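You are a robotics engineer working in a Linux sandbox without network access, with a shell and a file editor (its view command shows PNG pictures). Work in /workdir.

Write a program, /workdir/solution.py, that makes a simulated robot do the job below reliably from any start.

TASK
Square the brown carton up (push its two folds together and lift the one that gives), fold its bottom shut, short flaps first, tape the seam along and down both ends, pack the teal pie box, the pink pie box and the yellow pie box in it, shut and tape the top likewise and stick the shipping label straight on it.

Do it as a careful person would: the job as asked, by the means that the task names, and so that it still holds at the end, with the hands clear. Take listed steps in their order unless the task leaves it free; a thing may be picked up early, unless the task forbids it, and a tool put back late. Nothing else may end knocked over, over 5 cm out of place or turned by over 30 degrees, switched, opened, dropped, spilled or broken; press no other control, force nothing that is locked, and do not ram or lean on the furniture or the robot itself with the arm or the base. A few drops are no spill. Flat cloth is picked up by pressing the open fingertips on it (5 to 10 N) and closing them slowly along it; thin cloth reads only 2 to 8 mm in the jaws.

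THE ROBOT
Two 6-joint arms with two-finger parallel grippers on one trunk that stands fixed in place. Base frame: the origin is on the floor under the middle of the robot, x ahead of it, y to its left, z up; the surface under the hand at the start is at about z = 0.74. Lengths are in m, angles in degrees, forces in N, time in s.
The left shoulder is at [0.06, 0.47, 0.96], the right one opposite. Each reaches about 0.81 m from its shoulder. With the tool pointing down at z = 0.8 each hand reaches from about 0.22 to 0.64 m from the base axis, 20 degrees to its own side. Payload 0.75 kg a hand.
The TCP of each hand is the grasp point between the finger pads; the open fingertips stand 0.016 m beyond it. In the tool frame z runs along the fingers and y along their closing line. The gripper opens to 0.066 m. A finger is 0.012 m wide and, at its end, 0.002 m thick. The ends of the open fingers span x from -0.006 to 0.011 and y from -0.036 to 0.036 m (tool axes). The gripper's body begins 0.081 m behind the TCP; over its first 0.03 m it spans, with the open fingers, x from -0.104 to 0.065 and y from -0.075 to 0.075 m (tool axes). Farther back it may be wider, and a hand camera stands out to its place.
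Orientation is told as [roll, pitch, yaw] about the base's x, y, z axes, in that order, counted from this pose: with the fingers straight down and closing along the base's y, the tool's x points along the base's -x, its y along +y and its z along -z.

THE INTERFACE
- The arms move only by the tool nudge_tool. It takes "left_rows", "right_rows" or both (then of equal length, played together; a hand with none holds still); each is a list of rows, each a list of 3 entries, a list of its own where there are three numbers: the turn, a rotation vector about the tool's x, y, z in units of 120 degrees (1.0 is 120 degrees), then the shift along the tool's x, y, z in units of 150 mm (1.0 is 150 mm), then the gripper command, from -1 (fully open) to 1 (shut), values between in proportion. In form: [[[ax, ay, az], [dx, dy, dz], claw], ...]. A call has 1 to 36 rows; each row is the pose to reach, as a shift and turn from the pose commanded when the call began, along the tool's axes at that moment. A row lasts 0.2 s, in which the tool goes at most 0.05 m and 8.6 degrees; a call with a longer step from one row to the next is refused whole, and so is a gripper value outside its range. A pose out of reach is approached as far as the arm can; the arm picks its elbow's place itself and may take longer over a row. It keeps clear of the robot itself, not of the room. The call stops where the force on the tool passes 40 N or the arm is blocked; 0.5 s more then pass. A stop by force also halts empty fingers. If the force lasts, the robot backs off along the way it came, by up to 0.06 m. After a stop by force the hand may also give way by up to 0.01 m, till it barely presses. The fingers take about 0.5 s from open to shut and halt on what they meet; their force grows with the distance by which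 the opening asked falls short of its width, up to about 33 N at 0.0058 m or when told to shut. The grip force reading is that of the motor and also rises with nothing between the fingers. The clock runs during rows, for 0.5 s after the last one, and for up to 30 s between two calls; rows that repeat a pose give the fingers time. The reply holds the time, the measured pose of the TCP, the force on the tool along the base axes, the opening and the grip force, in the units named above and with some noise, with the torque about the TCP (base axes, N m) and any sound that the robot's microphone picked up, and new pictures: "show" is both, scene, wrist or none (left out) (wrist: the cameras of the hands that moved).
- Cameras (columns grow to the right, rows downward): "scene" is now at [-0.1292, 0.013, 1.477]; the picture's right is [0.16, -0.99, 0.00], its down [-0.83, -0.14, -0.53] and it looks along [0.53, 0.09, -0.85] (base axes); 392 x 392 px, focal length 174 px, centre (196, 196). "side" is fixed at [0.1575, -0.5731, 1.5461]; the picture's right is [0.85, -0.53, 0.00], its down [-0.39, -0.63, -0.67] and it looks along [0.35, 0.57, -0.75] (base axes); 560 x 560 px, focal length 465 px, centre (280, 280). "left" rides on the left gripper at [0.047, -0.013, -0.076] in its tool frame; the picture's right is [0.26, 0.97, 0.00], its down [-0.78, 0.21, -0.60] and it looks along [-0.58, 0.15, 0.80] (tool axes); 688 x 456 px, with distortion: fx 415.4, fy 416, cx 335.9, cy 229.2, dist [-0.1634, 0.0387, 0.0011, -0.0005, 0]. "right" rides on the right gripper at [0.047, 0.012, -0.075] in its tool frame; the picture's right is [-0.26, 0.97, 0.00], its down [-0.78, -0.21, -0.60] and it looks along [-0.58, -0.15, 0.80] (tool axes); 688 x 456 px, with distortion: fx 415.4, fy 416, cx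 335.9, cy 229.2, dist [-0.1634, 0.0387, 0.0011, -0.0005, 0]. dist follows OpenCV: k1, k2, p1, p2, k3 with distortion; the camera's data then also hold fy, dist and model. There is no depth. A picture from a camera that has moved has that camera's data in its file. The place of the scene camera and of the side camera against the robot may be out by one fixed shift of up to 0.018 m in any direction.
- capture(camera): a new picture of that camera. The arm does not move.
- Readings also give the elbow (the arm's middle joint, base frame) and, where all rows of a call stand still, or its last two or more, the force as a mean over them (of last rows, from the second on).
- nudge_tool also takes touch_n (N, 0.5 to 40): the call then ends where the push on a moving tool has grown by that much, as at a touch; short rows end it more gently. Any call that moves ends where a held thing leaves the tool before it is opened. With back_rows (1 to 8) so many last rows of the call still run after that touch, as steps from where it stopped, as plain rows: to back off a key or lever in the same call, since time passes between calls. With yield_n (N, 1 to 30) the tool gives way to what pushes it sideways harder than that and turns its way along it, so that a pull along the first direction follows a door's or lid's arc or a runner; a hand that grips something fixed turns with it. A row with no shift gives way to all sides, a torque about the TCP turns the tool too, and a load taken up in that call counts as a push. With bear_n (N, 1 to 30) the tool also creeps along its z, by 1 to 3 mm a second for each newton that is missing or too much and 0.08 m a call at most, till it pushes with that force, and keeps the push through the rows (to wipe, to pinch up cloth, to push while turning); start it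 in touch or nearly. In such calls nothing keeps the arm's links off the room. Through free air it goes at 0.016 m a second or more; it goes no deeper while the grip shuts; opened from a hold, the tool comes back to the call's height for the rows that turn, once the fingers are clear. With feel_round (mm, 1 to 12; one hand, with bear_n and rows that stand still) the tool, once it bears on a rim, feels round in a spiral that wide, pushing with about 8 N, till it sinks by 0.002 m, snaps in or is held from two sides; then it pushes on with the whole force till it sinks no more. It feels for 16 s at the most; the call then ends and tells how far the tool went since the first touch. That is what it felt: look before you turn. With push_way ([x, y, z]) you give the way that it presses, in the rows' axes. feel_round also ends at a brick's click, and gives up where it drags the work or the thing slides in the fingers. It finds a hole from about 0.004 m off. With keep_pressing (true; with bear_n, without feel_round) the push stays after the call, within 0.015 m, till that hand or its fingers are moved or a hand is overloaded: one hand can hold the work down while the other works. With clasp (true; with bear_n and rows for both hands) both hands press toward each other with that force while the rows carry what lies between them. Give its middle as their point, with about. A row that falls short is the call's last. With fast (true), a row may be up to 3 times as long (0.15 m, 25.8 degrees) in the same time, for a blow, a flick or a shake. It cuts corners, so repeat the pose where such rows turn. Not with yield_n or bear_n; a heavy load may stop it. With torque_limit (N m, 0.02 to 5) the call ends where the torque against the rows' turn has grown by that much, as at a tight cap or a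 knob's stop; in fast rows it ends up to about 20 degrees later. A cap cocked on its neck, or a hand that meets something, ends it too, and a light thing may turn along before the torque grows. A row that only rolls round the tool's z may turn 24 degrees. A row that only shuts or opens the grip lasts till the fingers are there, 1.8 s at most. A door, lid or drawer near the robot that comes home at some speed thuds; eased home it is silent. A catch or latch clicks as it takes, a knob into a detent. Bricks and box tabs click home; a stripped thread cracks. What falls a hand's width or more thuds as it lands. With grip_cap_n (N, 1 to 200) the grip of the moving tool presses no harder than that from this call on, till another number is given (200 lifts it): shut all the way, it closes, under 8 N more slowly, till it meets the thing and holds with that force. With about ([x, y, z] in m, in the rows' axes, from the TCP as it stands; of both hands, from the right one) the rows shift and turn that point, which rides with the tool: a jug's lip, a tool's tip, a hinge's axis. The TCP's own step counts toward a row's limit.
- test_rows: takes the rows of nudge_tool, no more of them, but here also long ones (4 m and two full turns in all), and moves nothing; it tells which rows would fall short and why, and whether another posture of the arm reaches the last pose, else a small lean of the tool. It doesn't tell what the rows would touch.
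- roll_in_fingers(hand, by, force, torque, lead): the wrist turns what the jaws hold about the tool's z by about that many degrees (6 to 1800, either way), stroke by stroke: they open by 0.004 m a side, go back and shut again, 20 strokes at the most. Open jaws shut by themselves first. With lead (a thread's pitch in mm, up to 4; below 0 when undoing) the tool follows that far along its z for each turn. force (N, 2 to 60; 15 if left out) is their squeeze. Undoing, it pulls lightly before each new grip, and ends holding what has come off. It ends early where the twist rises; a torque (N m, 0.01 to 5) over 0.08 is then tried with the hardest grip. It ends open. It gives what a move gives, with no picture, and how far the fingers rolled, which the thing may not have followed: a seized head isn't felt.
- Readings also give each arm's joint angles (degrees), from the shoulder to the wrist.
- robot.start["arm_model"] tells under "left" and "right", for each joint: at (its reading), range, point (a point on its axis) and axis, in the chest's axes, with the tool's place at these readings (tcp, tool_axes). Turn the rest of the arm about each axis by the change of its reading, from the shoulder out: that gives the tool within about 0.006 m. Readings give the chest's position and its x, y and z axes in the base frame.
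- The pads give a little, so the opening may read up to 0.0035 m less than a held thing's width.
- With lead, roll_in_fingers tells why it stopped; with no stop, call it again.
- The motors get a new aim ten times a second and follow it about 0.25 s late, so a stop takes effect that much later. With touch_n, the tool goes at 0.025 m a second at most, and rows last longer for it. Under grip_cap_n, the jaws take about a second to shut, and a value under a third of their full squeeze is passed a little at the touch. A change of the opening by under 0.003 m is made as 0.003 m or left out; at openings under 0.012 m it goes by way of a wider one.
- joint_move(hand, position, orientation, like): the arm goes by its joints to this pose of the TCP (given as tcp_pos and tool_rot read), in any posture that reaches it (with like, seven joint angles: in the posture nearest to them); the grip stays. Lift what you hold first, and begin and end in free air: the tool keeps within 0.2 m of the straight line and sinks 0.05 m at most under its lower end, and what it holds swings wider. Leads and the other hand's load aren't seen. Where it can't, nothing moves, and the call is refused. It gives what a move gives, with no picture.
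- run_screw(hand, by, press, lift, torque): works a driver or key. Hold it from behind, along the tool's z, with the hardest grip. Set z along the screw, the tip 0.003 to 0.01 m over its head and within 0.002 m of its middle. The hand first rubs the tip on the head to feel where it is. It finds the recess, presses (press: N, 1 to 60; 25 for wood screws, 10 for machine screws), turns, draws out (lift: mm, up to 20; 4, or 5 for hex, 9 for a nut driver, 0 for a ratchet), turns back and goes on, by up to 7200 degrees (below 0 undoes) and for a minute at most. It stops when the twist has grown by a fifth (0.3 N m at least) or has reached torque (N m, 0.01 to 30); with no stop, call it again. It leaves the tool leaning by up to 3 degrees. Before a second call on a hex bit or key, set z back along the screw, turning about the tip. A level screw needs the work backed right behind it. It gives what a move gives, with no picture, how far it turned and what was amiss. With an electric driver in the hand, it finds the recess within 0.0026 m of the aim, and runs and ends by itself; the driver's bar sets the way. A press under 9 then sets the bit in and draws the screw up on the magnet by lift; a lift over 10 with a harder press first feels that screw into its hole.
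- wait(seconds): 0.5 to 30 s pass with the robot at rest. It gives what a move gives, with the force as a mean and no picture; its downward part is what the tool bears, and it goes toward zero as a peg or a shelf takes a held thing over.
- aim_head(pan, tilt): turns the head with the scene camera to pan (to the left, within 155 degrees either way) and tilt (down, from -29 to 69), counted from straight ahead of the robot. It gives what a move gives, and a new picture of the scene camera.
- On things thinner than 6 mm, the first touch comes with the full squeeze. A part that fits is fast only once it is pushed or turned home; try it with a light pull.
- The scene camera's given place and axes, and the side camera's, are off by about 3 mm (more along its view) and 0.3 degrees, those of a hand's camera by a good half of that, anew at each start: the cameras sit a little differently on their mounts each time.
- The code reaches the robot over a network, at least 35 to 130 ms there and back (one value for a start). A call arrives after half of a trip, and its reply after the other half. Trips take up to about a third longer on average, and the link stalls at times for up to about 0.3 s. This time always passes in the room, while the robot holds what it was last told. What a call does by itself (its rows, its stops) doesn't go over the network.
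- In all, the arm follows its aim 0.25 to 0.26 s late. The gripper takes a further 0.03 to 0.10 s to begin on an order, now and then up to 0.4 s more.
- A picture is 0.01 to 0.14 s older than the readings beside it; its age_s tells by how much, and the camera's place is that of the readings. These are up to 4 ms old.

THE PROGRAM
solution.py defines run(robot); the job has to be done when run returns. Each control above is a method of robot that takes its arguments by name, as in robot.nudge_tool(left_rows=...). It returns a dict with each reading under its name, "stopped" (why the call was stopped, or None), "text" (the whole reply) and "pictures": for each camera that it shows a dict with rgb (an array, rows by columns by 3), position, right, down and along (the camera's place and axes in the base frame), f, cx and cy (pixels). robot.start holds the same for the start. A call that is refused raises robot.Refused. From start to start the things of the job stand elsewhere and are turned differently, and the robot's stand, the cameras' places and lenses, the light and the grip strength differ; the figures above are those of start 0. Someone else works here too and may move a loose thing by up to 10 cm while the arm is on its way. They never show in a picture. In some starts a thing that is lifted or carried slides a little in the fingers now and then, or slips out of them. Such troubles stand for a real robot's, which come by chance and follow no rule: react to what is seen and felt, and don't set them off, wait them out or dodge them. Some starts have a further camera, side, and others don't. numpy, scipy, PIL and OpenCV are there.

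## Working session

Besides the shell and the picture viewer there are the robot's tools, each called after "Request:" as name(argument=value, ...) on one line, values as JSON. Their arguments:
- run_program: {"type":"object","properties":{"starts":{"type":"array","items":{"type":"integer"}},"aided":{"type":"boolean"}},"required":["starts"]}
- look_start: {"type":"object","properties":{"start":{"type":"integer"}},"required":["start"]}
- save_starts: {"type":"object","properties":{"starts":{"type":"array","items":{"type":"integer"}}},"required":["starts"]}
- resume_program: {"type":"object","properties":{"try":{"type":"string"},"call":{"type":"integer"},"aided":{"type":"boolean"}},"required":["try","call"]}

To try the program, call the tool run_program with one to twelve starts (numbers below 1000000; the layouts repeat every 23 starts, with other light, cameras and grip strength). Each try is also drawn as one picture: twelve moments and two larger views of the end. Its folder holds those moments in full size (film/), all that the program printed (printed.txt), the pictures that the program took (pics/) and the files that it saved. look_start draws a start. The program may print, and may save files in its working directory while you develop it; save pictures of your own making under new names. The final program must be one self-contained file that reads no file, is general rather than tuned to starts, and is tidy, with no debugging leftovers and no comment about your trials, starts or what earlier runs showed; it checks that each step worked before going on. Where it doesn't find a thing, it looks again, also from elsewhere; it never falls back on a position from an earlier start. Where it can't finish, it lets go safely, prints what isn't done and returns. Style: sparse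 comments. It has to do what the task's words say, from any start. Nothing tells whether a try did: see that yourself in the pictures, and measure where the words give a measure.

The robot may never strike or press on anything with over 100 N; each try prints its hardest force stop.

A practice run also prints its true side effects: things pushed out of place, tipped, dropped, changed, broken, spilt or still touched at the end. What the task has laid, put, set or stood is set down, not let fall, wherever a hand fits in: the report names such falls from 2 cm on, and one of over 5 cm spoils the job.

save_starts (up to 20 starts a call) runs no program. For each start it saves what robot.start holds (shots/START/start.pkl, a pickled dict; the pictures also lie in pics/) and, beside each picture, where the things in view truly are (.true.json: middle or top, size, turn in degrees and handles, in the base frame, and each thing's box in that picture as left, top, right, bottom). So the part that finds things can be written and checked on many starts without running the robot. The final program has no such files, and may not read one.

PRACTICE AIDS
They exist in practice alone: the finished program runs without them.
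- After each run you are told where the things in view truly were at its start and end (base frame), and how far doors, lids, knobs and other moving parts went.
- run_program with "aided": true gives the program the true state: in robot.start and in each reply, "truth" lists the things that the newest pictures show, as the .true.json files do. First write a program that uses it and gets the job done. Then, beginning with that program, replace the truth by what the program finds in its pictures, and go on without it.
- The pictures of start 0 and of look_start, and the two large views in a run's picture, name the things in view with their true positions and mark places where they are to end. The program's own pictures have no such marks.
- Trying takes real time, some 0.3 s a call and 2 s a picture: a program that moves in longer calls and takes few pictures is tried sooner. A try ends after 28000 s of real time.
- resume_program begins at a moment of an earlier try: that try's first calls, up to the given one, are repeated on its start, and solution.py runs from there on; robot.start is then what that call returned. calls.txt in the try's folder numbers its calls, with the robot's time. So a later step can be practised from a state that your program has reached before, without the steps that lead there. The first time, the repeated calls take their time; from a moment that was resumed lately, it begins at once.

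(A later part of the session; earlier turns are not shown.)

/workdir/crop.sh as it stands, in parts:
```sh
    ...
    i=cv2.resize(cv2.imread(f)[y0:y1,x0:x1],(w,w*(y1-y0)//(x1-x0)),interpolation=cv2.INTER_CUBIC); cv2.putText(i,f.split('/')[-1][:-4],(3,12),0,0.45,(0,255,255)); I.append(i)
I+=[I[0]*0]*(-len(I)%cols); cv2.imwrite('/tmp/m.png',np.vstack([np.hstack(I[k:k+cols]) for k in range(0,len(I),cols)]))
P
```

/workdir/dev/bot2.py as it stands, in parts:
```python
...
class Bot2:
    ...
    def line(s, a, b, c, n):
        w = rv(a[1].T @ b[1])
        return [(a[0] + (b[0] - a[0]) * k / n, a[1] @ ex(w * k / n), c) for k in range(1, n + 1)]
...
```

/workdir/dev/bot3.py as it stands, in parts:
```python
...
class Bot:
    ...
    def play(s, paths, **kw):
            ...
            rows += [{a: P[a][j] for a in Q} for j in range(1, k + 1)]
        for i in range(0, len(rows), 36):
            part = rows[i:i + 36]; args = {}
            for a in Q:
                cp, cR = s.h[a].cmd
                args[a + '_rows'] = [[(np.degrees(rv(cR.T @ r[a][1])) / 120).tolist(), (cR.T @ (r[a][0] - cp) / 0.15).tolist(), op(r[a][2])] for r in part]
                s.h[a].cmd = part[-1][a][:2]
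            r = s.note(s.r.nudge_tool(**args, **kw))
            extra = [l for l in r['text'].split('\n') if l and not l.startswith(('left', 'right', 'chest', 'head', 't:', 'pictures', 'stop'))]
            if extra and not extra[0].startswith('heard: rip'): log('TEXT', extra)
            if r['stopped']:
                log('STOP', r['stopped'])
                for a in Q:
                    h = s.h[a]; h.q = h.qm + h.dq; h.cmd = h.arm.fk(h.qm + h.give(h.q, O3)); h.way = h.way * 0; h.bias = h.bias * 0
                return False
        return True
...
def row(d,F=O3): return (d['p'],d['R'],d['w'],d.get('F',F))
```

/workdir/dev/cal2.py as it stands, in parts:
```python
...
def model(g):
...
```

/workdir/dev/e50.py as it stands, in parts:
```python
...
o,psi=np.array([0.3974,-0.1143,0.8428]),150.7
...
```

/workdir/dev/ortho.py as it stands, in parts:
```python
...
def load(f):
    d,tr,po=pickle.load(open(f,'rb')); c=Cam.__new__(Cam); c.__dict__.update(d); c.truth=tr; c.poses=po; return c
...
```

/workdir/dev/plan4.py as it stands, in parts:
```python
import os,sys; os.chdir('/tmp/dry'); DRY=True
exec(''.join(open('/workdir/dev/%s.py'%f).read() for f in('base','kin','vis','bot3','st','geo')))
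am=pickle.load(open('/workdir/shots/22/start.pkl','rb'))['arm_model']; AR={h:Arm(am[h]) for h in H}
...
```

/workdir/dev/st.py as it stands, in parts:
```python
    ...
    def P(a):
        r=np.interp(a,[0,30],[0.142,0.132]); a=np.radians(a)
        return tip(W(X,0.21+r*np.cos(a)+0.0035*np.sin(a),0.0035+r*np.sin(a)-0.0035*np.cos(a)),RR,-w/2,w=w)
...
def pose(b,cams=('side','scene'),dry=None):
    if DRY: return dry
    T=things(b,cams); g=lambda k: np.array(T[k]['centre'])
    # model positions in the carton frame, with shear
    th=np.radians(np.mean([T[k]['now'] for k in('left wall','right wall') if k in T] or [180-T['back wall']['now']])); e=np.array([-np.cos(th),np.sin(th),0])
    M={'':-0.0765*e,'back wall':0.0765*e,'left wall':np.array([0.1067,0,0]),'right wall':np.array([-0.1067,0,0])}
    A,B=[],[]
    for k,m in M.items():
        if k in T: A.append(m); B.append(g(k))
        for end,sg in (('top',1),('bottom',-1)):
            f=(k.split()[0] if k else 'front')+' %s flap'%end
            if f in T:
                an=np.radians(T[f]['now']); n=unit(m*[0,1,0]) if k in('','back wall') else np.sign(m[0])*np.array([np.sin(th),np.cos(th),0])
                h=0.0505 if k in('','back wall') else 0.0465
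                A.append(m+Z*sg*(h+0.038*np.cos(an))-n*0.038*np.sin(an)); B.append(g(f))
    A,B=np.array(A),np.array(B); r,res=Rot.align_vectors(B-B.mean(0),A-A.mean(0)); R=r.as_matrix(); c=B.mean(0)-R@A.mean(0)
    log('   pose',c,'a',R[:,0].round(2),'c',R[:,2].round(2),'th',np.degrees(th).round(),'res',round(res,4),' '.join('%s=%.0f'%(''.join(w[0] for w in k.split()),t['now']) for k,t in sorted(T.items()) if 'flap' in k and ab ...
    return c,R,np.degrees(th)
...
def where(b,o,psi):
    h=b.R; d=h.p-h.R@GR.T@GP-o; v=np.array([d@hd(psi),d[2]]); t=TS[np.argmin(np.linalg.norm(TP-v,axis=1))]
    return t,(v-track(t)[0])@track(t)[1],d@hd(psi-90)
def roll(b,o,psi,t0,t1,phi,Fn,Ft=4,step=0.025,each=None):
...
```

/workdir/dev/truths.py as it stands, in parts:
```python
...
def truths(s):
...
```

```bash
mkdir -p /workdir/src; cd /workdir; df -h . | tail -1
cat > src/a_base.py <<'E'
"""Squares up a flat carton, tapes its bottom, packs three pie boxes, tapes its top and labels it.

Lengths are in metres, forces in newtons, joint angles in radians and all other angles in degrees.
"""
from dataclasses import dataclass, field, replace

import cv2
import numpy as np
from scipy.spatial.transform import Rotation

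HANDS = ('left', 'right')
X, Y, Z = np.eye(3)
ZERO = np.zeros(3)
TABLE = 0.74
TIP = 0.017


class Trouble(Exception):
    """A step did not turn out as it should."""


def need(condition, what):
    if not condition:
        raise Trouble(what)


def sin(a):
    return np.sin(np.radians(a))


def cos(a):
    return np.cos(np.radians(a))


def norm(v):
    return float(np.linalg.norm(v))


def unit(v):
    return np.asarray(v, float) / norm(v)


def heading(a):
    return np.array([cos(a), sin(a), 0.0])


def bearing(v):
    return float(np.degrees(np.arctan2(v[1], v[0])))


def nearest(angle, to, period=360):
    return to + (angle - to + period / 2) % period - period / 2


def rot(vector):
    return cv2.Rodrigues(np.asarray(vector, float))[0]


def rotvec(R):
    return Rotation.from_matrix(R).as_rotvec()


def about(axis, angle):
    return rot(axis * np.radians(angle))


def frame(z, y):
    z = unit(z)
    y = unit(y - z * (y @ z))
    return np.column_stack([np.cross(y, z), y, z])


def from_rpy(angles):
    return Rotation.from_euler('xyz', angles, degrees=True).as_matrix() * [-1, 1, -1]


def to_rpy(R):
    return Rotation.from_matrix(R * [-1, 1, -1]).as_euler('xyz', degrees=True)


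def leaning(tilt, toward, across=False, flip=1):
    """Fingers tilted from straight down toward a heading; the jaws close in that plane or across it."""
    d = heading(toward)
    jaws = np.cross(Z, d) if across else d * cos(tilt) + Z * sin(tilt)
    return frame(d * sin(tilt) - Z * cos(tilt), flip * jaws)


@dataclass(frozen=True)
class Aim:
    """Where a hand is to be: TCP, tool axes, opening (None keeps it) and the force it exerts."""
    p: np.ndarray
    R: np.ndarray
    w: float = None
    F: np.ndarray = field(default_factory=lambda: ZERO)

    def moved(self, by):
        return replace(self, p=self.p + by)

    def up(self, by):
        return self.moved(Z * by)

    def back(self, by):
        return self.moved(-self.R[:, 2] * by)

    def opened(self, w):
        return replace(self, w=w)

    def pushing(self, F=ZERO):
        return replace(self, F=np.asarray(F, float))


def tip(p, R, w=None, F=ZERO, x=0.0, y=0.0):
    """The aim that puts the point (x, y) of the fingertips' plane at p."""
    return Aim(p - R @ [x, y, TIP], R, w, F)


def sweep_of(pose, keys, step=0.02, turn=5):
    """Samples pose(*key) between the keys; pose gives an aim or a tuple of aims."""
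    out = []
    for k0, k1 in zip(keys, keys[1:]):
        k0, k1 = np.array(k0, float), np.array(k1, float)
        ends = zip(np.atleast_1d(pose(*k0)), np.atleast_1d(pose(*k1)))
        n = 1 + int(max(max(norm(a.p - b.p) / step, np.degrees(norm(rotvec(a.R.T @ b.R))) / turn) for a, b in ends))
        out += [pose(*k) for k in np.linspace(k0, k1, n + 1)[1:]]
    return out


# ---------------------------------------------------------------- arms

def spin(t):
    c, s = np.cos(t), np.sin(t)
    return np.array([[c, -s, 0], [s, c, 0], [0, 0, 1]])


def bend(t):
    c, s = np.cos(t), np.sin(t)
    return np.array([[c, 0, s], [0, 1, 0], [-s, 0, c]])


def six(values):
    return np.radians(np.delete(values, 2, axis=0))


class Arm:
    """Kinematics of one six-joint arm."""
    UPPER = np.array([0.05955, 0, 0.3])
    FORE = 0.3
    HAND = 0.1998

    def __init__(self, model, chest):
        self.range = six(model['range'])
        self.sense = np.sign(model['axis'][0][2])
        self.shoulder = np.add(model['point'][1], chest)

    def chain(self, q):
        """TCP, tool axes, elbow and wrist."""
        upper = spin(self.sense * q[0]) @ bend(q[1])
        elbow = self.shoulder + upper @ self.UPPER
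        fore = upper @ bend(q[2])
        wrist = elbow + fore[:, 2] * self.FORE
        R = fore @ spin(self.sense * q[3]) @ bend(q[4]) @ spin(self.sense * q[5])
        return wrist + R[:, 2] * self.HAND, R, elbow, wrist

    def pose(self, q):
        return self.chain(q)[:2]

    def axes(self, q):
        """Each joint's axis and a point on it."""
        _, R, elbow, wrist = self.chain(q)
        base = spin(self.sense * q[0])
        fore = base @ bend(q[1] + q[2]) @ spin(self.sense * q[3])
        s = self.sense
        return (np.array([s * Z, base[:, 1], base[:, 1], s * fore[:, 2], fore[:, 1], s * R[:, 2]]),
                np.array([self.shoulder, self.shoulder, elbow, wrist, wrist, wrist]))

    def solve(self, p, R, near):
        """The joints nearest to near, and their margin to the limits (below 0 when out of reach)."""
        d = p - R[:, 2] * self.HAND - self.shoulder
        upper, crook = norm(self.UPPER), np.arctan2(self.UPPER[0], self.UPPER[2])
        c = (d @ d - upper ** 2 - self.FORE ** 2) / (2 * upper * self.FORE)
        e = np.arccos(np.clip(c, -1, 1))
        waist = np.arctan2(d[1], d[0])
        q2 = np.arctan2(norm(d[:2]), d[2]) - np.arctan2(self.FORE * np.sin(e), upper + self.FORE * np.cos(e)) - crook
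        W = (spin(waist) @ bend(q2 + e + crook)).T @ R
        options = []
        for f in (1, -1):
            q4, q5 = np.arctan2(f * W[1, 2], f * W[0, 2]), f * np.arccos(np.clip(W[2, 2], -1, 1))
            V = (spin(q4) @ bend(q5)).T @ W
            q = np.array([waist, q2, e + crook, q4, q5, np.arctan2(V[1, 0], V[0, 0])])
            q[[0, 3, 5]] *= self.sense
            q[[3, 5]] = nearest(q[[3, 5]], near[[3, 5]], 2 * np.pi)
            options.append(q)
        q = min(options, key=lambda q: abs(q - near)[3:].sum())
        return q, min(self.room(q).min(), e if c < 1 else 5 * (1 - c))

    def room(self, q):
        return np.minimum(q - self.range[:, 0], self.range[:, 1] - q)


E
cat > src/b_motion.py <<'E'
class Hand:
    """One arm's state, its calibration and the sag and friction that its commands make up for."""
    STIFFNESS = np.array([50, 143, 166, 30, 37, 20.0])
    SLACK = np.radians([0.16, 0.33, 0.27, 0.13, 0.14, 0.12])

    def __init__(self, name, start):
        self.name = name
        self.arm = Arm(start['arm_model'][name], start['chest position'])
        self.offset, self.mount = np.zeros(6), np.zeros(6)
        self.way, self.bias = np.zeros(6), np.zeros(6)
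        self.w, self.F, self.firm = 0.066, ZERO, False
        self.carry()
        self.read(start)
        self.q, self.sent = self.joints, self.told

    def carry(self, weight=0.0, centre=ZERO, point=ZERO):
        """Sets the load, its centre and the point that pushes, in tool axes."""
        self.weight, self.centre, self.point = weight, centre, point

    def read(self, reply):
        self.told = np.array(reply[self.name + '_tcp_pos']), from_rpy(reply[self.name + '_tool_rot'])
        self.reading = six(reply[self.name + '_joint angles'])
        if abs(self.reading[4]) > 0.26:
            self.reading = self.arm.solve(*self.told, self.reading)[0]
        self.width = reply[self.name + '_width']

    @property
    def joints(self):
        return self.reading + self.offset

    @property
    def now(self):
        return Aim(*self.arm.pose(self.joints), self.width)

    @property
    def tip(self):
        return self.now.back(-TIP).p

    @property
    def aim(self):
        return Aim(*self.arm.pose(self.q), self.w, self.F)

    def give(self, q, F):
        """How far the joints give under the arm's uncompensated weight, the load and the force F."""
        p, R, elbow, wrist = self.arm.chain(q)
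        axes, points = self.arm.axes(q)
        shoulder = self.arm.shoulder
        loads = [(shoulder + 0.88 * (elbow - shoulder), 3.25 * Z, 2), (elbow + 0.62 * (wrist - elbow), 3.05 * Z, 3),
                 (wrist + 0.45 * (p - wrist), 2.22 * Z, 6), (p + R @ self.point, F, 6),
                 (p + R @ self.centre, self.weight * Z, 6)]
        torque = sum((np.cross(at - points, f) * axes).sum(1) * (np.arange(6) < n) for at, f, n in loads)
        return torque / self.STIFFNESS

    def excess(self):
        """The force beyond the planned one that explains how far the joints trail."""
        A = np.column_stack([self.give(self.q, e) - self.give(self.q, ZERO) for e in np.eye(3)])
        return np.linalg.lstsq(A / self.SLACK[:, None], (self.q - self.joints) / self.SLACK, rcond=None)[0]

    def order(self):
        """The joint command that brings the arm to rest at self.q."""
        give = self.give(self.q, self.F)
        if self.firm and abs(give[0]) > 0.002:
            self.way[0] = np.sign(give[0])
        return self.q - self.offset + give + 0.95 * (self.SLACK + 0.42 * abs(give)) * self.way + self.bias

    def advance(self, q, w, F):
        self.bias = self.bias * np.exp(-abs(q - self.q).max() / 0.25)
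        self.way = np.clip(self.way + (q - self.q) / 0.002, -1, 1)
        self.q, self.w, self.F = q, self.w if w is None else w, F

    def halt(self):
        self.q, self.F = self.joints, ZERO
        self.way, self.bias = np.zeros(6), np.zeros(6)
        self.sent = self.arm.pose(self.reading + self.give(self.q, ZERO))

    def posture(self, aim, then=()):
        """The joints for an aim that are near the present ones and leave room for the aims that follow."""
        options = []
        for wrist in [(a, b, c) for a in (-1.5, 0, 1.5) for b in (-1, 1) for c in (-2, 0, 2)]:
            q = self.arm.solve(aim.p, aim.R, np.r_[ZERO, wrist])[0]
            if any(np.allclose(q, other) for _, other in options):
                continue
            later, room = q, self.arm.room(q)[3:].min()
            for step in then:
                later = self.arm.solve(step.p, step.R, later)[0]
                room = min(room, self.arm.room(later)[3:].min())
            options.append((abs(q - self.q).sum() + 30 * max(0, 0.4 - room) + 2 * max(0, abs(q[3]) - 1.6), q))
        return min(options, key=lambda option: option[0])[1]

    def reaches(self, aim, margin=0.1):
        return self.arm.solve(aim.p, aim.R, self.posture(aim))[1] > margin

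    def spheres(self):
        """Centres and radii of balls that cover the arm."""
        p, R, elbow, wrist = self.arm.chain(self.joints)
        half = self.width / 2
        fingers = [(0, s * (half + y), z, r) for s in (-1, 1)
                   for y, z, r in ((0.002, 0.01, 0.013), (0.005, -0.008, 0.021), (0.01, -0.03, 0.031), (0.013, -0.055, 0.038))]
        body = np.array(fingers + [(0, y, -0.084, 0.036) for y in (-0.06, -0.02, 0.02, 0.06)]
                        + [(0.046, 0, -0.08, 0.04), (-0.06, 0, -0.115, 0.042), (-0.1, 0, -0.115, 0.042)]
                        + [(0, 0, z, 0.055) for z in (-0.12, -0.16, -0.2)])
        links = np.r_[np.linspace(self.arm.shoulder, elbow, 7), np.linspace(elbow, wrist, 9)]
        return np.r_[p + body[:, :3] @ R.T, links], np.r_[body[:, 3], np.full(len(links), 0.06)]


class Mover:
    """Turns aims into rows for the robot."""

    def __init__(self, robot):
        self.robot = robot
        self.hands = {name: Hand(name, robot.start) for name in HANDS}
        self.left, self.right = self.hands['left'], self.hands['right']
        self.heard = ''

    def call(self, control, **arguments):
        try:
            reply = getattr(self.robot, control)(**arguments)
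        except self.robot.Refused as refusal:
            raise Trouble('a move was refused: %s' % refusal)
        for hand in self.hands.values():
            hand.read(reply)
        self.heard += ' '.join(line for line in reply['text'].split('\n') if line.startswith('heard'))
        return reply

    def run(self, paths, **options):
        """Plays lists of (joints, opening, force), one list for each hand that moves."""
        length = max(map(len, paths.values()))
        orders = {}
        for name, path in paths.items():
            hand = self.hands[name]
            orders[name] = [np.r_[hand.arm.solve(*hand.sent, hand.q)[0], hand.w]]
            for item in path + path[-1:] * (length - len(path)):
                hand.advance(*item)
                orders[name].append(np.r_[hand.order(), hand.w])
        rows = [row for i in range(length) for row in self.split({n: o[i:i + 2] for n, o in orders.items()})]
        self.heard = ''
        try:
            for first in range(0, len(rows), 36):
                self.send(rows[first:first + 36], options)
        except Trouble:
            for name in paths:
                self.hands[name].halt()
            raise

    def split(self, steps):
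        """Cuts one step of the joints into rows that are short enough."""
        count = 1 + int(max(abs(b - a).max() for a, b in steps.values()) / 0.25)
        while True:
            poses = {name: [(*self.hands[name].arm.pose(v[:6]), b[6]) for v in np.linspace(a, b, count + 1)]
                     for name, (a, b) in steps.items()}
            if all(norm(u[0] - v[0]) < 0.048 and norm(rotvec(u[1].T @ v[1])) < 0.145
                   for path in poses.values() for u, v in zip(path, path[1:])):
                return [{name: path[i + 1] for name, path in poses.items()} for i in range(count)]
            count += 1

    def send(self, rows, options):
        arguments = {}
        for name in rows[0]:
            p0, R0 = self.hands[name].sent
            arguments[name + '_rows'] = [
                [(np.degrees(rotvec(R0.T @ R)) / 120).tolist(), (R0.T @ (p - p0) / 0.15).tolist(),
                 float(np.clip(1 - w / 0.033, -1, 1))] for p, R, w in (row[name] for row in rows)]
            self.hands[name].sent = rows[-1][name][:2]
        stopped = self.call('nudge_tool', **arguments, **options)['stopped']
        need(not stopped, 'a move was stopped: %s' % stopped)

    def follow(self, options=None, **paths):
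        """Plays lists of aims."""
        joints = {}
        for name, path in paths.items():
            arm, q = self.hands[name].arm, self.hands[name].q
            joints[name] = []
            for aim in path:
                q, margin = arm.solve(aim.p, aim.R, q)
                need(margin > -0.2, 'the %s hand cannot reach its place' % name)
                joints[name].append((q, aim.w, aim.F))
        self.run(joints, **(options or {}))

    def go(self, step=0.035, turn=7, hold=0, options=None, **aims):
        """Straight lines to the aims, with the forces ramped gently."""
        starts = {name: self.hands[name].aim for name in aims}
        count = 1
        for name, b in aims.items():
            a = starts[name]
            count = max(count, norm(b.p - a.p) / step, np.degrees(norm(rotvec(a.R.T @ b.R))) / turn,
                        norm(b.F - a.F) / (2 if norm(b.F) < 7 else 1.2))
        shares = np.r_[np.linspace(0, 1, int(np.ceil(count)) + 1)[1:], np.ones(hold)]
        paths = {}
        for name, b in aims.items():
            a = starts[name]
            w = rotvec(a.R.T @ b.R)
            paths[name] = [Aim(a.p + (b.p - a.p) * k, a.R @ rot(w * k), b.w, a.F + (b.F - a.F) * k) for k in shares]
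        self.follow(options, **paths)

    def swing(self, then=None, hold=0, **aims):
        """Moves through free air by the joints; then lists, for each hand, the aims that are to follow."""
        ends = {name: self.hands[name].posture(aim, (then or {}).get(name, ())) for name, aim in aims.items()}
        count = 2 + int(max(abs(q - self.hands[name].q).max() for name, q in ends.items()) / 0.1)
        self.run({name: [(v, aims[name].w, ZERO) for v in [*np.linspace(self.hands[name].q, q, count + 1)[1:], *[q] * hold]]
                  for name, q in ends.items()})

    def settle(self, *names, within=0.0015, tries=3):
        """Corrects what friction has left of a free move."""
        for _ in range(tries):
            off = [self.hands[n] for n in names if norm(self.hands[n].now.p - self.hands[n].aim.p) > within]
            if not off:
                return
            for hand in off:
                error = hand.q - hand.joints
                large = abs(error) > 0.0015
                hand.bias = hand.bias + error * large * (hand.way * np.sign(error) > 0.9)
                hand.way = np.where(large, np.sign(error), hand.way)
            self.run({hand.name: [(hand.q, hand.w, hand.F)] * 2 for hand in off})

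    def grip(self, name, w, hold=2, **options):
        self.go(hold=hold, options=options, **{name: self.hands[name].aim.opened(w)})


E
cat > src/c_vision.py <<'E'
# ---------------------------------------------------------------- pictures

@dataclass(frozen=True)
class Tint:
    """A mix of the balanced colours that is zero on grey, and its least share of the brightness."""
    mix: tuple
    share: float


BROWN = Tint((1, 0, -1), 0.12)


class View:
    """One picture and its camera."""

    def __init__(self, name, picture):
        self.name = name
        self.rgb = picture['rgb']
        u, _, vt = np.linalg.svd(np.column_stack([picture['right'], picture['down'], picture['along']]))
        self.told = self.p, self.R = np.array(picture['position'], float), u @ vt
        self.f = np.array([picture['f'], picture.get('fy', picture['f'])])
        self.middle = np.array([picture['cx'], picture['cy']]) - 0.5
        self.lens = np.zeros(5) if picture.get('dist') is None else np.array(picture['dist'], float)
        self.size = np.array(self.rgb.shape[1::-1])
        self.hidden = np.zeros(self.rgb.shape[:2], np.float32)
        self.blur = 2.0 if name == 'scene' else 3.0
        self.reading = None

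    def place(self, mount, arm=None, offset=None):
        """Corrects the camera's pose for its mount and, on a hand, for the joints' offsets."""
        p, R = self.told
        if arm is not None:
            (p0, R0), (p1, R1) = arm.pose(self.reading), arm.pose(self.reading + offset)
            p, R = p1 + R1 @ R0.T @ (p - p0), R1 @ R0.T @ R
        self.p, self.R = p + R @ mount[:3], R @ rot(mount[3:])

    def distort(self, xy):
        k1, k2, p1, p2, k3 = self.lens
        x, y = xy[..., :1], xy[..., 1:]
        r2 = np.minimum(x * x + y * y, 2.0)
        skew = np.concatenate([2 * p1 * x * y + p2 * (r2 + 2 * x * x), p1 * (r2 + 2 * y * y) + 2 * p2 * x * y], -1)
        return (xy * (1 + r2 * (k1 + r2 * (k2 + r2 * k3))) + skew) * self.f + self.middle

    def depth(self, points):
        return (points - self.p) @ self.R[:, 2]

    def flat(self, points):
        local = (points - self.p) @ self.R
        return local[..., :2] / np.maximum(local[..., 2:], 1e-3)

    def pixel(self, points):
        return self.distort(self.flat(points))

    def on(self, pixels, z):
        """Where the pixels' rays meet the level z."""
        pixels = np.asarray(pixels, float)
        xy = (pixels - self.middle) / self.f
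        for _ in range(10):
            xy = xy + (pixels - self.distort(xy)) / self.f
        rays = np.concatenate([xy, np.ones_like(xy[..., :1])], -1) @ self.R.T
        return self.p + rays * ((z - self.p[2]) / rays[..., 2:])

    def inside(self, pixels, margin=2):
        return ((pixels > margin) & (pixels < self.size - 1 - margin)).all(-1)

    def table_colours(self):
        pixels = self.pixel(grid(0.33, 0.66, -0.5, 0.35, 0.01) + Z * TABLE).reshape(-1, 2)
        pixels = pixels[self.inside(pixels)].astype(int)
        return self.rgb[pixels[:, 1], pixels[:, 0]]

    def balance(self, white, centres, radii):
        """Scales the table's colour to one and hides what is dark where the arms' balls are."""
        self.colour = cv2.GaussianBlur(self.rgb.astype(np.float32), (0, 0), 0.25 * self.blur) / np.float32(white)
        self.light = self.colour.sum(-1) + 0.1
        arms = self.discs(centres, radii) & (self.light < 1.6) & (self.share(BROWN) < BROWN.share)
        size = int(2 * self.blur - 1)
        self.hidden = cv2.dilate(arms.astype(np.uint8), np.ones((size, size), np.uint8)).astype(np.float32)

    def discs(self, centres, radii):
        mask = np.zeros(self.hidden.shape, np.uint8)
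        for xy, depth, radius in zip(self.flat(centres), self.depth(centres), radii):
            if depth > 0.02 and xy @ xy < 4:
                size = self.f[0] * radius / depth * np.sqrt(1 + xy @ xy)
                cv2.circle(mask, tuple(int(v) for v in self.distort(xy)), int(size + 2), 1, -1)
        return mask > 0

    def signal(self, tint):
        return self.colour @ np.float32(tint.mix)

    def share(self, tint):
        return self.signal(tint) / self.light

    def silhouette(self, parts, scale=1):
        mask = np.zeros(self.size[::-1] * scale, np.uint8)
        for part in parts:
            pixels = ((self.pixel(part) + 0.5) * scale - 0.5) * 16
            cv2.fillConvexPoly(mask, cv2.convexHull(pixels.clip(-1e6, 1e6).astype(np.int32)), 1, shift=4)
        return mask

    def outline(self, parts):
        """Points on the outline of convex parts, as (corner, corner, share), with outward normals in pixels."""
        corners = np.concatenate(parts)
        xy = self.flat(corners) * self.f[0]
        samples, hulls, first = [], [], 0
        for part in parts:
            i = first + cv2.convexHull(xy[first:first + len(part)].astype(np.float32), returnPoints=False)[:, 0]
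            j = np.roll(i, -1)
            normals = (xy[j] - xy[i])[:, ::-1] * [1, -1]
            normals /= np.linalg.norm(normals, axis=1, keepdims=True) + 1e-9
            hulls.append((normals, (normals * xy[i]).sum(1)))
            for a, b, normal in zip(i, j, normals):
                count = int(norm(corners[a] - corners[b]) / 0.007 + 0.4)
                samples += [(a, b, (k + 0.5) / count, *normal) for k in range(count)]
            first += len(part)
        samples = np.array(samples)
        spots, normals = samples[:, :3], samples[:, 3:]
        at = self.flat(spot_points(corners, spots)) * self.f[0]

        def covered(by):
            return np.any([((at + normals * by) @ n.T < d).all(1) for n, d in hulls], axis=0)

        keep = covered(-self.blur) & ~covered(0.7) & ~covered(1.5 * self.blur) & (abs(at) < 1.2 * self.f[0]).all(1)
        keep &= self.inside(self.distort(at / self.f[0]), 2 * self.blur)
        along = normals[:, ::-1] * [-1, 1]
        along = self.distort((at + along) / self.f[0]) - self.distort(at / self.f[0])
        normals = along[:, ::-1] * [1, -1] / np.linalg.norm(along, axis=1, keepdims=True)
        return spots[keep], normals[keep]

    def edges(self, pixels, normals, span, tint):
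        """Looks along the normals for where the tint ends: the pixels found, which were found, which could be."""
        half = int(2 * max(self.blur, span / 5))
        steps = np.arange(-int(2 * span) - half, int(2 * span) + half + 1) / 2
        lines = pixels[:, None] + normals[:, None] * steps[:, None]
        signal, light = sample(self.signal(tint), lines), sample(self.light, lines)
        blind = (sample(self.hidden, lines) > 0.3) | ~self.inside(lines)

        def sides(values):
            total = np.cumsum(values, 1)
            mean = (total[:, half:] - total[:, :-half]) / half
            return mean[:, :-half] - values[:, half:-half] / half + values[:, :-2 * half] / half, mean[:, half:]

        (s_in, s_out), (l_in, l_out), unseen = sides(signal), sides(light), sum(sides(blind * 1.0)) > 1e-6
        inner, outer = s_in / l_in / tint.share, s_out / l_out / tint.share
        score = (np.minimum(inner, 2) - outer.clip(0)) * (inner > 1) * (outer < 0.6 * inner) * ~unseen
        best = (score * (1 - 0.3 * (steps[half:-half] / span) ** 2)).argmax(1)
        rows = np.arange(len(pixels))
        fall = (signal[:, :-1] - signal[:, 1:]).clip(0) ** 2 + 1e-12
        middles, at = steps[:-1] + 0.25, steps[half:-half][best]
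        for width in (half / 2, self.blur / 2):
            weight = fall * np.exp(-0.5 * ((middles - at[:, None]) / width) ** 2) + 1e-30
            at = weight @ middles / weight.sum(1)
        return pixels + normals * at[:, None], score[rows, best] > 0.5, ~unseen[:, unseen.shape[1] // 2]


def grid(x0, x1, y0, y1, step):
    x, y = np.meshgrid(np.arange(x0, x1, step), np.arange(y0, y1, step), indexing='ij')
    return np.stack([x, y, 0 * x], -1)


def sample(image, pixels):
    pixels = pixels.astype(np.float32)
    return cv2.remap(image, pixels[..., 0], pixels[..., 1], cv2.INTER_LINEAR, borderMode=cv2.BORDER_REPLICATE)


def spot_points(corners, spots):
    a, b = corners[spots[:, 0].astype(int)], corners[spots[:, 1].astype(int)]
    return a + (b - a) * spots[:, 2:]


def block(origin, axes, *spans):
    return origin + np.array([(a, b, c) for a in spans[0] for b in spans[1] for c in spans[2]]) @ np.array(axes)


def table_white(views):
    colours = np.concatenate([view.table_colours() for view in views]).astype(float)
    blue = colours[:, 2]
    return np.median(colours[(blue >= np.percentile(blue, 75)) & (blue <= np.percentile(blue, 95))], axis=0)


@dataclass
class Fit:
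    values: np.ndarray
    doubt: np.ndarray
    match: float
    count: int


def fit(shape, guess, spread, views, tint, reaches=(0.02, 0.01, 0.005, 0.003), wobble=0.001):
    """Fits the parameters of shape(values), a list of convex parts, to the tint's edges in the views.

    reaches: how far to look for an edge, round by round. wobble: how far a camera's place may be off.
    """
    guess, spread, n = np.array(guess, float), np.array(spread, float), len(guess)
    x = np.zeros(n + 2 * len(views))
    hessian, match, count = np.eye(len(x)), 0.0, 0
    for reach in reaches:
        parts, found, expected = shape(guess + x[:n] * spread), [], 0
        for k, view in enumerate(views):
            corners = np.concatenate(parts)
            if view.depth(corners).min() < 0.02:
                continue
            spots, normals = view.outline(parts)
            if len(spots) < 4:
                continue
            points = spot_points(corners, spots)
            scale = view.f[0] / np.median(view.depth(points))
            span = float(np.clip(reach * scale, 2, 90))
            shift = x[n + 2 * k:n + 2 * k + 2] * wobble * scale
            pixels, good, open_ = view.edges(view.pixel(points) + shift, normals, span, tint)
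            expected += (good | open_).sum()
            if good.any():
                found.append((k, view, spots[good], normals[good], pixels[good], scale, max(0.6, span / 6)))
        if not found:
            return Fit(guess, spread, 0.0, 0)

        def misses(x):
            corners = np.concatenate(shape(guess + x[:n] * spread))
            return np.concatenate([
                ((view.pixel(spot_points(corners, spots)) + x[n + 2 * k:n + 2 * k + 2] * wobble * scale - pixels)
                 * normals).sum(1) / noise for k, view, spots, normals, pixels, scale, noise in found])

        worth = np.concatenate([np.full(len(f[2]), min(1, 30 / len(f[2]))) for f in found])
        for _ in range(2):
            miss = misses(x)
            J = np.column_stack([(misses(x + 1e-3 * e) - miss) / 1e-3 for e in np.eye(len(x))])
            step = np.zeros(len(x))
            for tolerance in (8, 4, 2, 1.5, 1.5):
                weighted = J.T * (worth / (1 + ((miss + J @ step) / tolerance) ** 2))
                hessian = weighted @ J + np.eye(len(x))
                step = -np.linalg.solve(hessian, weighted @ miss + x)
            x = x + step
        count = int((abs(misses(x)) < 2).sum())
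        match = count / max(expected, 1)
    return Fit(guess + x[:n] * spread, np.sqrt(np.diag(np.linalg.inv(hessian)))[:n] * spread, match, count)


def evidence(view, tint):
    """+1 where the tint shows, -1 where it doesn't and 0 where nothing can be told."""
    return np.clip(2 * view.share(tint) / tint.share - 2, -1, 1) * (1 - view.hidden)


def search(view, votes, shape, places, reach):
    """Slides shape(x, y, ...) over the votes from each of the places; returns the best score and place."""
    results = []
    for place in places:
        place = np.array(place, float)
        for limit in (reach, 0.02):
            parts = shape(place)
            mask = view.silhouette(parts, 2)
            mask = cv2.resize(mask.astype(np.float32), tuple(view.size), interpolation=cv2.INTER_AREA)
            x, y, w, h = cv2.boundingRect((mask > 0).astype(np.uint8))
            if w * h == 0:
                break
            centre = np.concatenate(parts).mean(0)
            m = int(limit * view.f[0] / view.depth(centre)) + 1
            padded = cv2.copyMakeBorder(votes, m, m, m, m, cv2.BORDER_CONSTANT, value=0)
            scores = cv2.matchTemplate(padded[y:y + h + 2 * m, x:x + w + 2 * m], mask[y:y + h, x:x + w], cv2.TM_CCORR)
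            _, score, _, shift = cv2.minMaxLoc(scores)
            place[:2] += (view.on(view.pixel(centre) + shift - m, centre[2]) - centre)[:2]
        else:
            results.append((score, place))
    return max(results, key=lambda result: result[0], default=(0, np.array(places[0], float)))


E
cat > src/d_carton.py <<'E'
# ---------------------------------------------------------------- the carton's shape

LONG, SHORT, HEIGHT, BOARD, FLAP = 0.21, 0.15, 0.101, 0.0034, 0.076
FAR, NEAR, LEFT, RIGHT = range(4)


def carton_parts(centre, a, b, corner, upper, lower):
    """Walls and flaps. a runs along the long walls, b across; upper and lower are the flaps' angles."""
    c = np.cross(a, b)
    slant = a * cos(corner) + b * sin(corner)
    out = a * sin(corner) - b * cos(corner)
    sides = [(-slant * SHORT / 2, a, -b, LONG, 0), (slant * SHORT / 2, a, b, LONG, 0),
             (a * LONG / 2, slant, out, SHORT, 0.004), (-a * LONG / 2, slant, -out, SHORT, 0.004)]
    parts = []
    for i, (middle, along, normal, width, short) in enumerate(sides):
        edge = HEIGHT / 2 - short
        parts.append(block(centre + middle, (along, c, normal), (-width / 2, width / 2), (-edge, edge), (0, BOARD)))
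        for end, angle in ((c, upper[i]), (-c, lower[i])):
            axes = along, end * cos(angle) - normal * sin(angle), normal * cos(angle) + end * sin(angle)
            thick = np.interp(angle, (0, 90), (0, -BOARD / 2)) + np.array([0, BOARD])
            parts.append(block(centre + middle + end * edge, axes, (0.003 - width / 2, width / 2 - 0.003), (0, FLAP), thick))
    return parts


class Lying:
    """The carton on one long wall: that wall's middle, its heading, and the corner's angle (2 when flat)."""

    def __init__(self, x, y, yaw, corner):
        self.values = self.x, self.y, self.yaw, self.corner = x, y, yaw, corner
        self.along, self.away = heading(yaw), heading(yaw + 90)
        self.axes = about(Z, yaw + 90)

    def at(self, away, along, height):
        """A point measured from the middle of the lower left fold."""
        return np.array([self.x, self.y, TABLE]) + self.away * away + self.along * (along - LONG / 2) + Z * height

    def parts(self):
        centre = self.at(0, LONG / 2 + SHORT / 2 * cos(self.corner), BOARD + SHORT / 2 * sin(self.corner))
        return carton_parts(centre, self.along, Z, self.corner, [0] * 4, [0] * 4)


class Standing:
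    """The carton on end: the middle and heading of its upper opening, its corner's angle and its upper flaps."""

    def __init__(self, x, y, yaw, corner, *flaps, inverted):
        self.values = (x, y, yaw, corner, *flaps)
        self.x, self.y, self.yaw, self.corner, self.flaps, self.inverted = x, y, yaw, corner, flaps, inverted
        self.a, self.far = heading(yaw), heading(yaw - 90)
        self.top = np.array([x, y, TABLE + HEIGHT + (FLAP if inverted else BOARD / 2)])

    def at(self, along, far=0.0, height=0.0):
        return self.top + self.a * along + self.far * far + Z * height

    def with_pose(self, x, y, yaw):
        return Standing(x, y, yaw, self.corner, *self.flaps, inverted=self.inverted)

    def with_flaps(self, *flaps):
        return Standing(*self.values[:4], *flaps, inverted=self.inverted)

    def parts(self):
        return carton_parts(self.at(0, 0, -HEIGHT / 2), self.a, -self.far, self.corner, self.flaps,
                            [0 if self.inverted else 90] * 4)


E
cat > dev/lib.py <<'E'
import sys,glob,pickle,os,time
sys.path.insert(0,'/workdir/dev'); from truths import truths
for _f in sorted(glob.glob('/workdir/src/*.py')): exec(compile(open(_f).read(),_f,'exec'))
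np.set_printoptions(precision=4,suppress=True,linewidth=200)
def shot(s):
    st=pickle.load(open('/workdir/shots/%d/start.pkl'%s,'rb')); hs=[Hand(h,st) for h in HANDS]; v=View('scene',st['pictures']['scene'])
    sp=[h.spheres() for h in hs]; v.balance(table_white([v]),np.concatenate([a for a,_ in sp]),np.concatenate([r for _,r in sp])); return st,v
def draw(v,parts=None,tint=BROWN,k=1,span=None,crop=None,gain=1.2):
    im=np.clip(v.rgb[...,::-1]*gain,0,255).astype(np.uint8); im[v.hidden>0.5,0]=120
    im=cv2.resize(im,None,fx=k,fy=k,interpolation=cv2.INTER_CUBIC); P=lambda p:tuple(int(round(((c+0.5)*k-0.5)*16)) for c in p)
    if parts is not None and v.depth(np.concatenate(parts)).min()>0.02:
        sp,n=v.outline(parts)
        if len(sp):
            px=v.pixel(spot_points(np.concatenate(parts),sp)); m,g,o=v.edges(px,n,span or v.blur*1.5,tint)
            for a,b,c,d in zip(px,m,g,o):
                cv2.circle(im,P(a),20,(0,255,0) if c else (0,0,255) if d else (255,255,0),-1,cv2.LINE_AA,4)
                if c: cv2.line(im,P(a),P(b),(255,0,255),1,cv2.LINE_AA,4)
    if crop is not None:
        c=v.pixel(crop[0]); x,y=int(c[0]*k),int(c[1]*k); w,h=crop[1]; im=cv2.copyMakeBorder(im,h,h,w,w,0)[y+h//2:y+h//2+h,x+w//2:x+w//2+w]
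    return im
def sheet(I,cols,f='/tmp/m.png',names=None):
    h=max(i.shape[0] for i in I); w=max(i.shape[1] for i in I); I=[cv2.copyMakeBorder(i,0,h-i.shape[0],0,w-i.shape[1],0) for i in I]
    for i,n in zip(I,names or []): cv2.putText(i,str(n),(3,14),0,.5,(0,255,255))
    I+=[I[0]*0]*(-len(I)%cols); cv2.imwrite(f,np.vstack([np.hstack(I[k:k+cols]) for k in range(0,len(I),cols)]))
E
cat > /tmp/t1.py <<'E'
exec(open('/workdir/dev/lib.py').read())
I=[]
for s in range(23):
    st,v=shot(s); t=truths(s)['brown carton'][0]; t0=time.time()
    sh=lambda x:Lying(*x,2).parts()
    votes=evidence(v,BROWN)
    sc,pl=search(v,votes,sh,[(0.46,-0.1,y) for y in range(-175,0,8)],0.2)
    f=fit(sh,pl,[.02,.02,8],[v],BROWN); m=v.silhouette(sh(f.values))>0
    print(s,round(sc),(f.values-[*t['centre'][:2],t['yaw']])*[1e3,1e3,1]//0.1/10,round(f.match,2),f.count,'share',np.median(v.share(BROWN)[m]).round(2),'white',table_white([v]),round(time.time()-t0,2))
    if s%2==0: I.append(draw(v,sh(f.values),k=3,crop=(np.array([.45,-.15,.74]),(330,260))))
sheet(I,4)
E
python3 /tmp/t1.py
```

```text
/dev/vda        252G  2.2G   80G   3% /
0 1350 [17.2 -1.4  0. ] 0.98 248 share 0.15 white [123. 123. 126.] 0.11
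1 1079 [14.5 -4.8  0.1] 0.96 217 share 0.15 white [137.5 129.  126. ] 0.1
2 559 [15.3 -1.1 -0.1] 0.93 200 share 0.14 white [143.  142.5 142. ] 0.1
3 1327 [5.9 6.3 0.1] 0.97 250 share 0.15 white [153. 141. 127.] 0.1
4 1203 [-1.6 -1.5  0.1] 0.95 229 share 0.16 white [131. 120. 108.] 0.1
5 1111 [ 9.1 -7.5 -0.3] 0.96 200 share 0.15 white [183. 174. 165.] 0.09
6 1732 [ 11.  -10.9  -0.5] 0.93 249 share 0.16 white [115. 106.  99.] 0.1
7 976 [  5.5 -12.    0.3] 0.98 242 share 0.15 white [136. 128. 119.] 0.09
8 1606 [ 11.7 -16.2   0.1] 0.98 255 share 0.15 white [133. 131. 128.] 0.1
9 1691 [-4.7 -3.4 -0.3] 0.87 235 share 0.15 white [149. 141. 128.] 0.1
10 1403 [5.6 1.2 0.1] 0.97 261 share 0.15 white [151.5 150.  148. ] 0.1
11 1410 [ 6.  -1.2 -0.6] 0.94 251 share 0.16 white [109. 106.  98.] 0.09
12 1161 [-7.5 -2.8 -0.1] 0.95 247 share 0.15 white [161. 154. 146.] 0.1
13 1041 [-68.    9.2   4.2] 0.47 133 share 0.15 white [144. 137. 131.] 0.1
14 951 [ 6.2  7.5 -0.2] 0.9 218 share 0.15 white [157. 159. 163.] 0.1
15 752 [ 1.5  2.5 -0.8] 0.95 226 share 0.14 white [142. 150. 160.] 0.1
16 986 [-7.2 10.1 -0.5] 0.96 250 share 0.16 white [146. 139. 129.] 0.1
17 659 [6.3 9.6 0.3] 0.96 245 share 0.15 white [145. 150. 149.] 0.1
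18 1102 [ 0.7  1.3 -0.1] 0.95 232 share 0.15 white [144. 157. 162.] 0.11
19 1299 [ 8.   0.3 -0.8] 0.96 213 share 0.15 white [180. 170. 161.] 0.11
20 1027 [ 9.8 -7.8 -0.4] 0.96 238 share 0.15 white [117. 119. 116.] 0.1
21 1304 [11.7  1.9 -0.5] 0.97 236 share 0.15 white [116. 114. 109.] 0.1
22 1187 [-0.1  1.5 -0.1] 0.97 238 share 0.15 white [134. 125. 119.] 0.1
```

View /tmp/m.png

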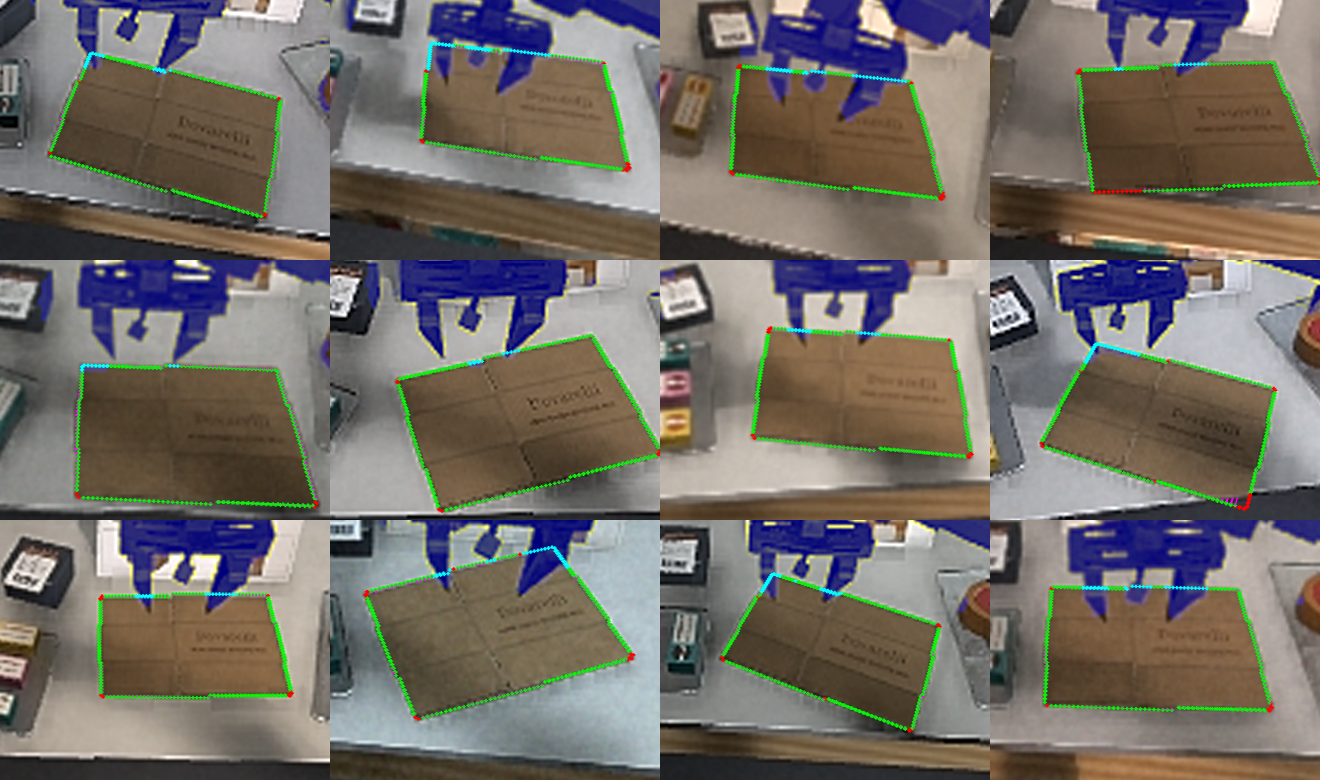

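```bash
cd /workdir; sed -i 's/BROWN = Tint((1, 0, -1), 0.12)/BROWN = Tint((1, 0, -1), 0.08)/' src/c_vision.py
cat > /tmp/t2.py <<'E'
exec(open('/workdir/dev/lib.py').read())
I=[]
for s in range(23):
    st,v=shot(s); t=truths(s)['brown carton'][0]
    sh=lambda x:Lying(*x,2).parts(); f=fit(sh,[*t['centre'][:2],t['yaw']],[.02,.02,8],[v],BROWN); v.p=v.p-np.r_[f.values[:2]-t['centre'][:2],0]
    G=grid(0.18,0.76,-0.68,0.40,0.0033)[::-1,::-1]+Z*TABLE; im=np.clip(sample(v.colour,v.pixel(G))[...,::-1]*170,0,255).astype(np.uint8).copy()
    for x in (0.25,0.30,0.6): r=int((0.76-x)/0.0033); im[r,::3]=(0,255,255)
    for y in (0.05,-0.38,-0.45): r=int((0.40-y)/0.0033); im[::3,r]=(0,255,0)
    I.append(im)
sheet(I,4,names=range(23))
E
python3 /tmp/t2.py
```

```text
(no output)
```

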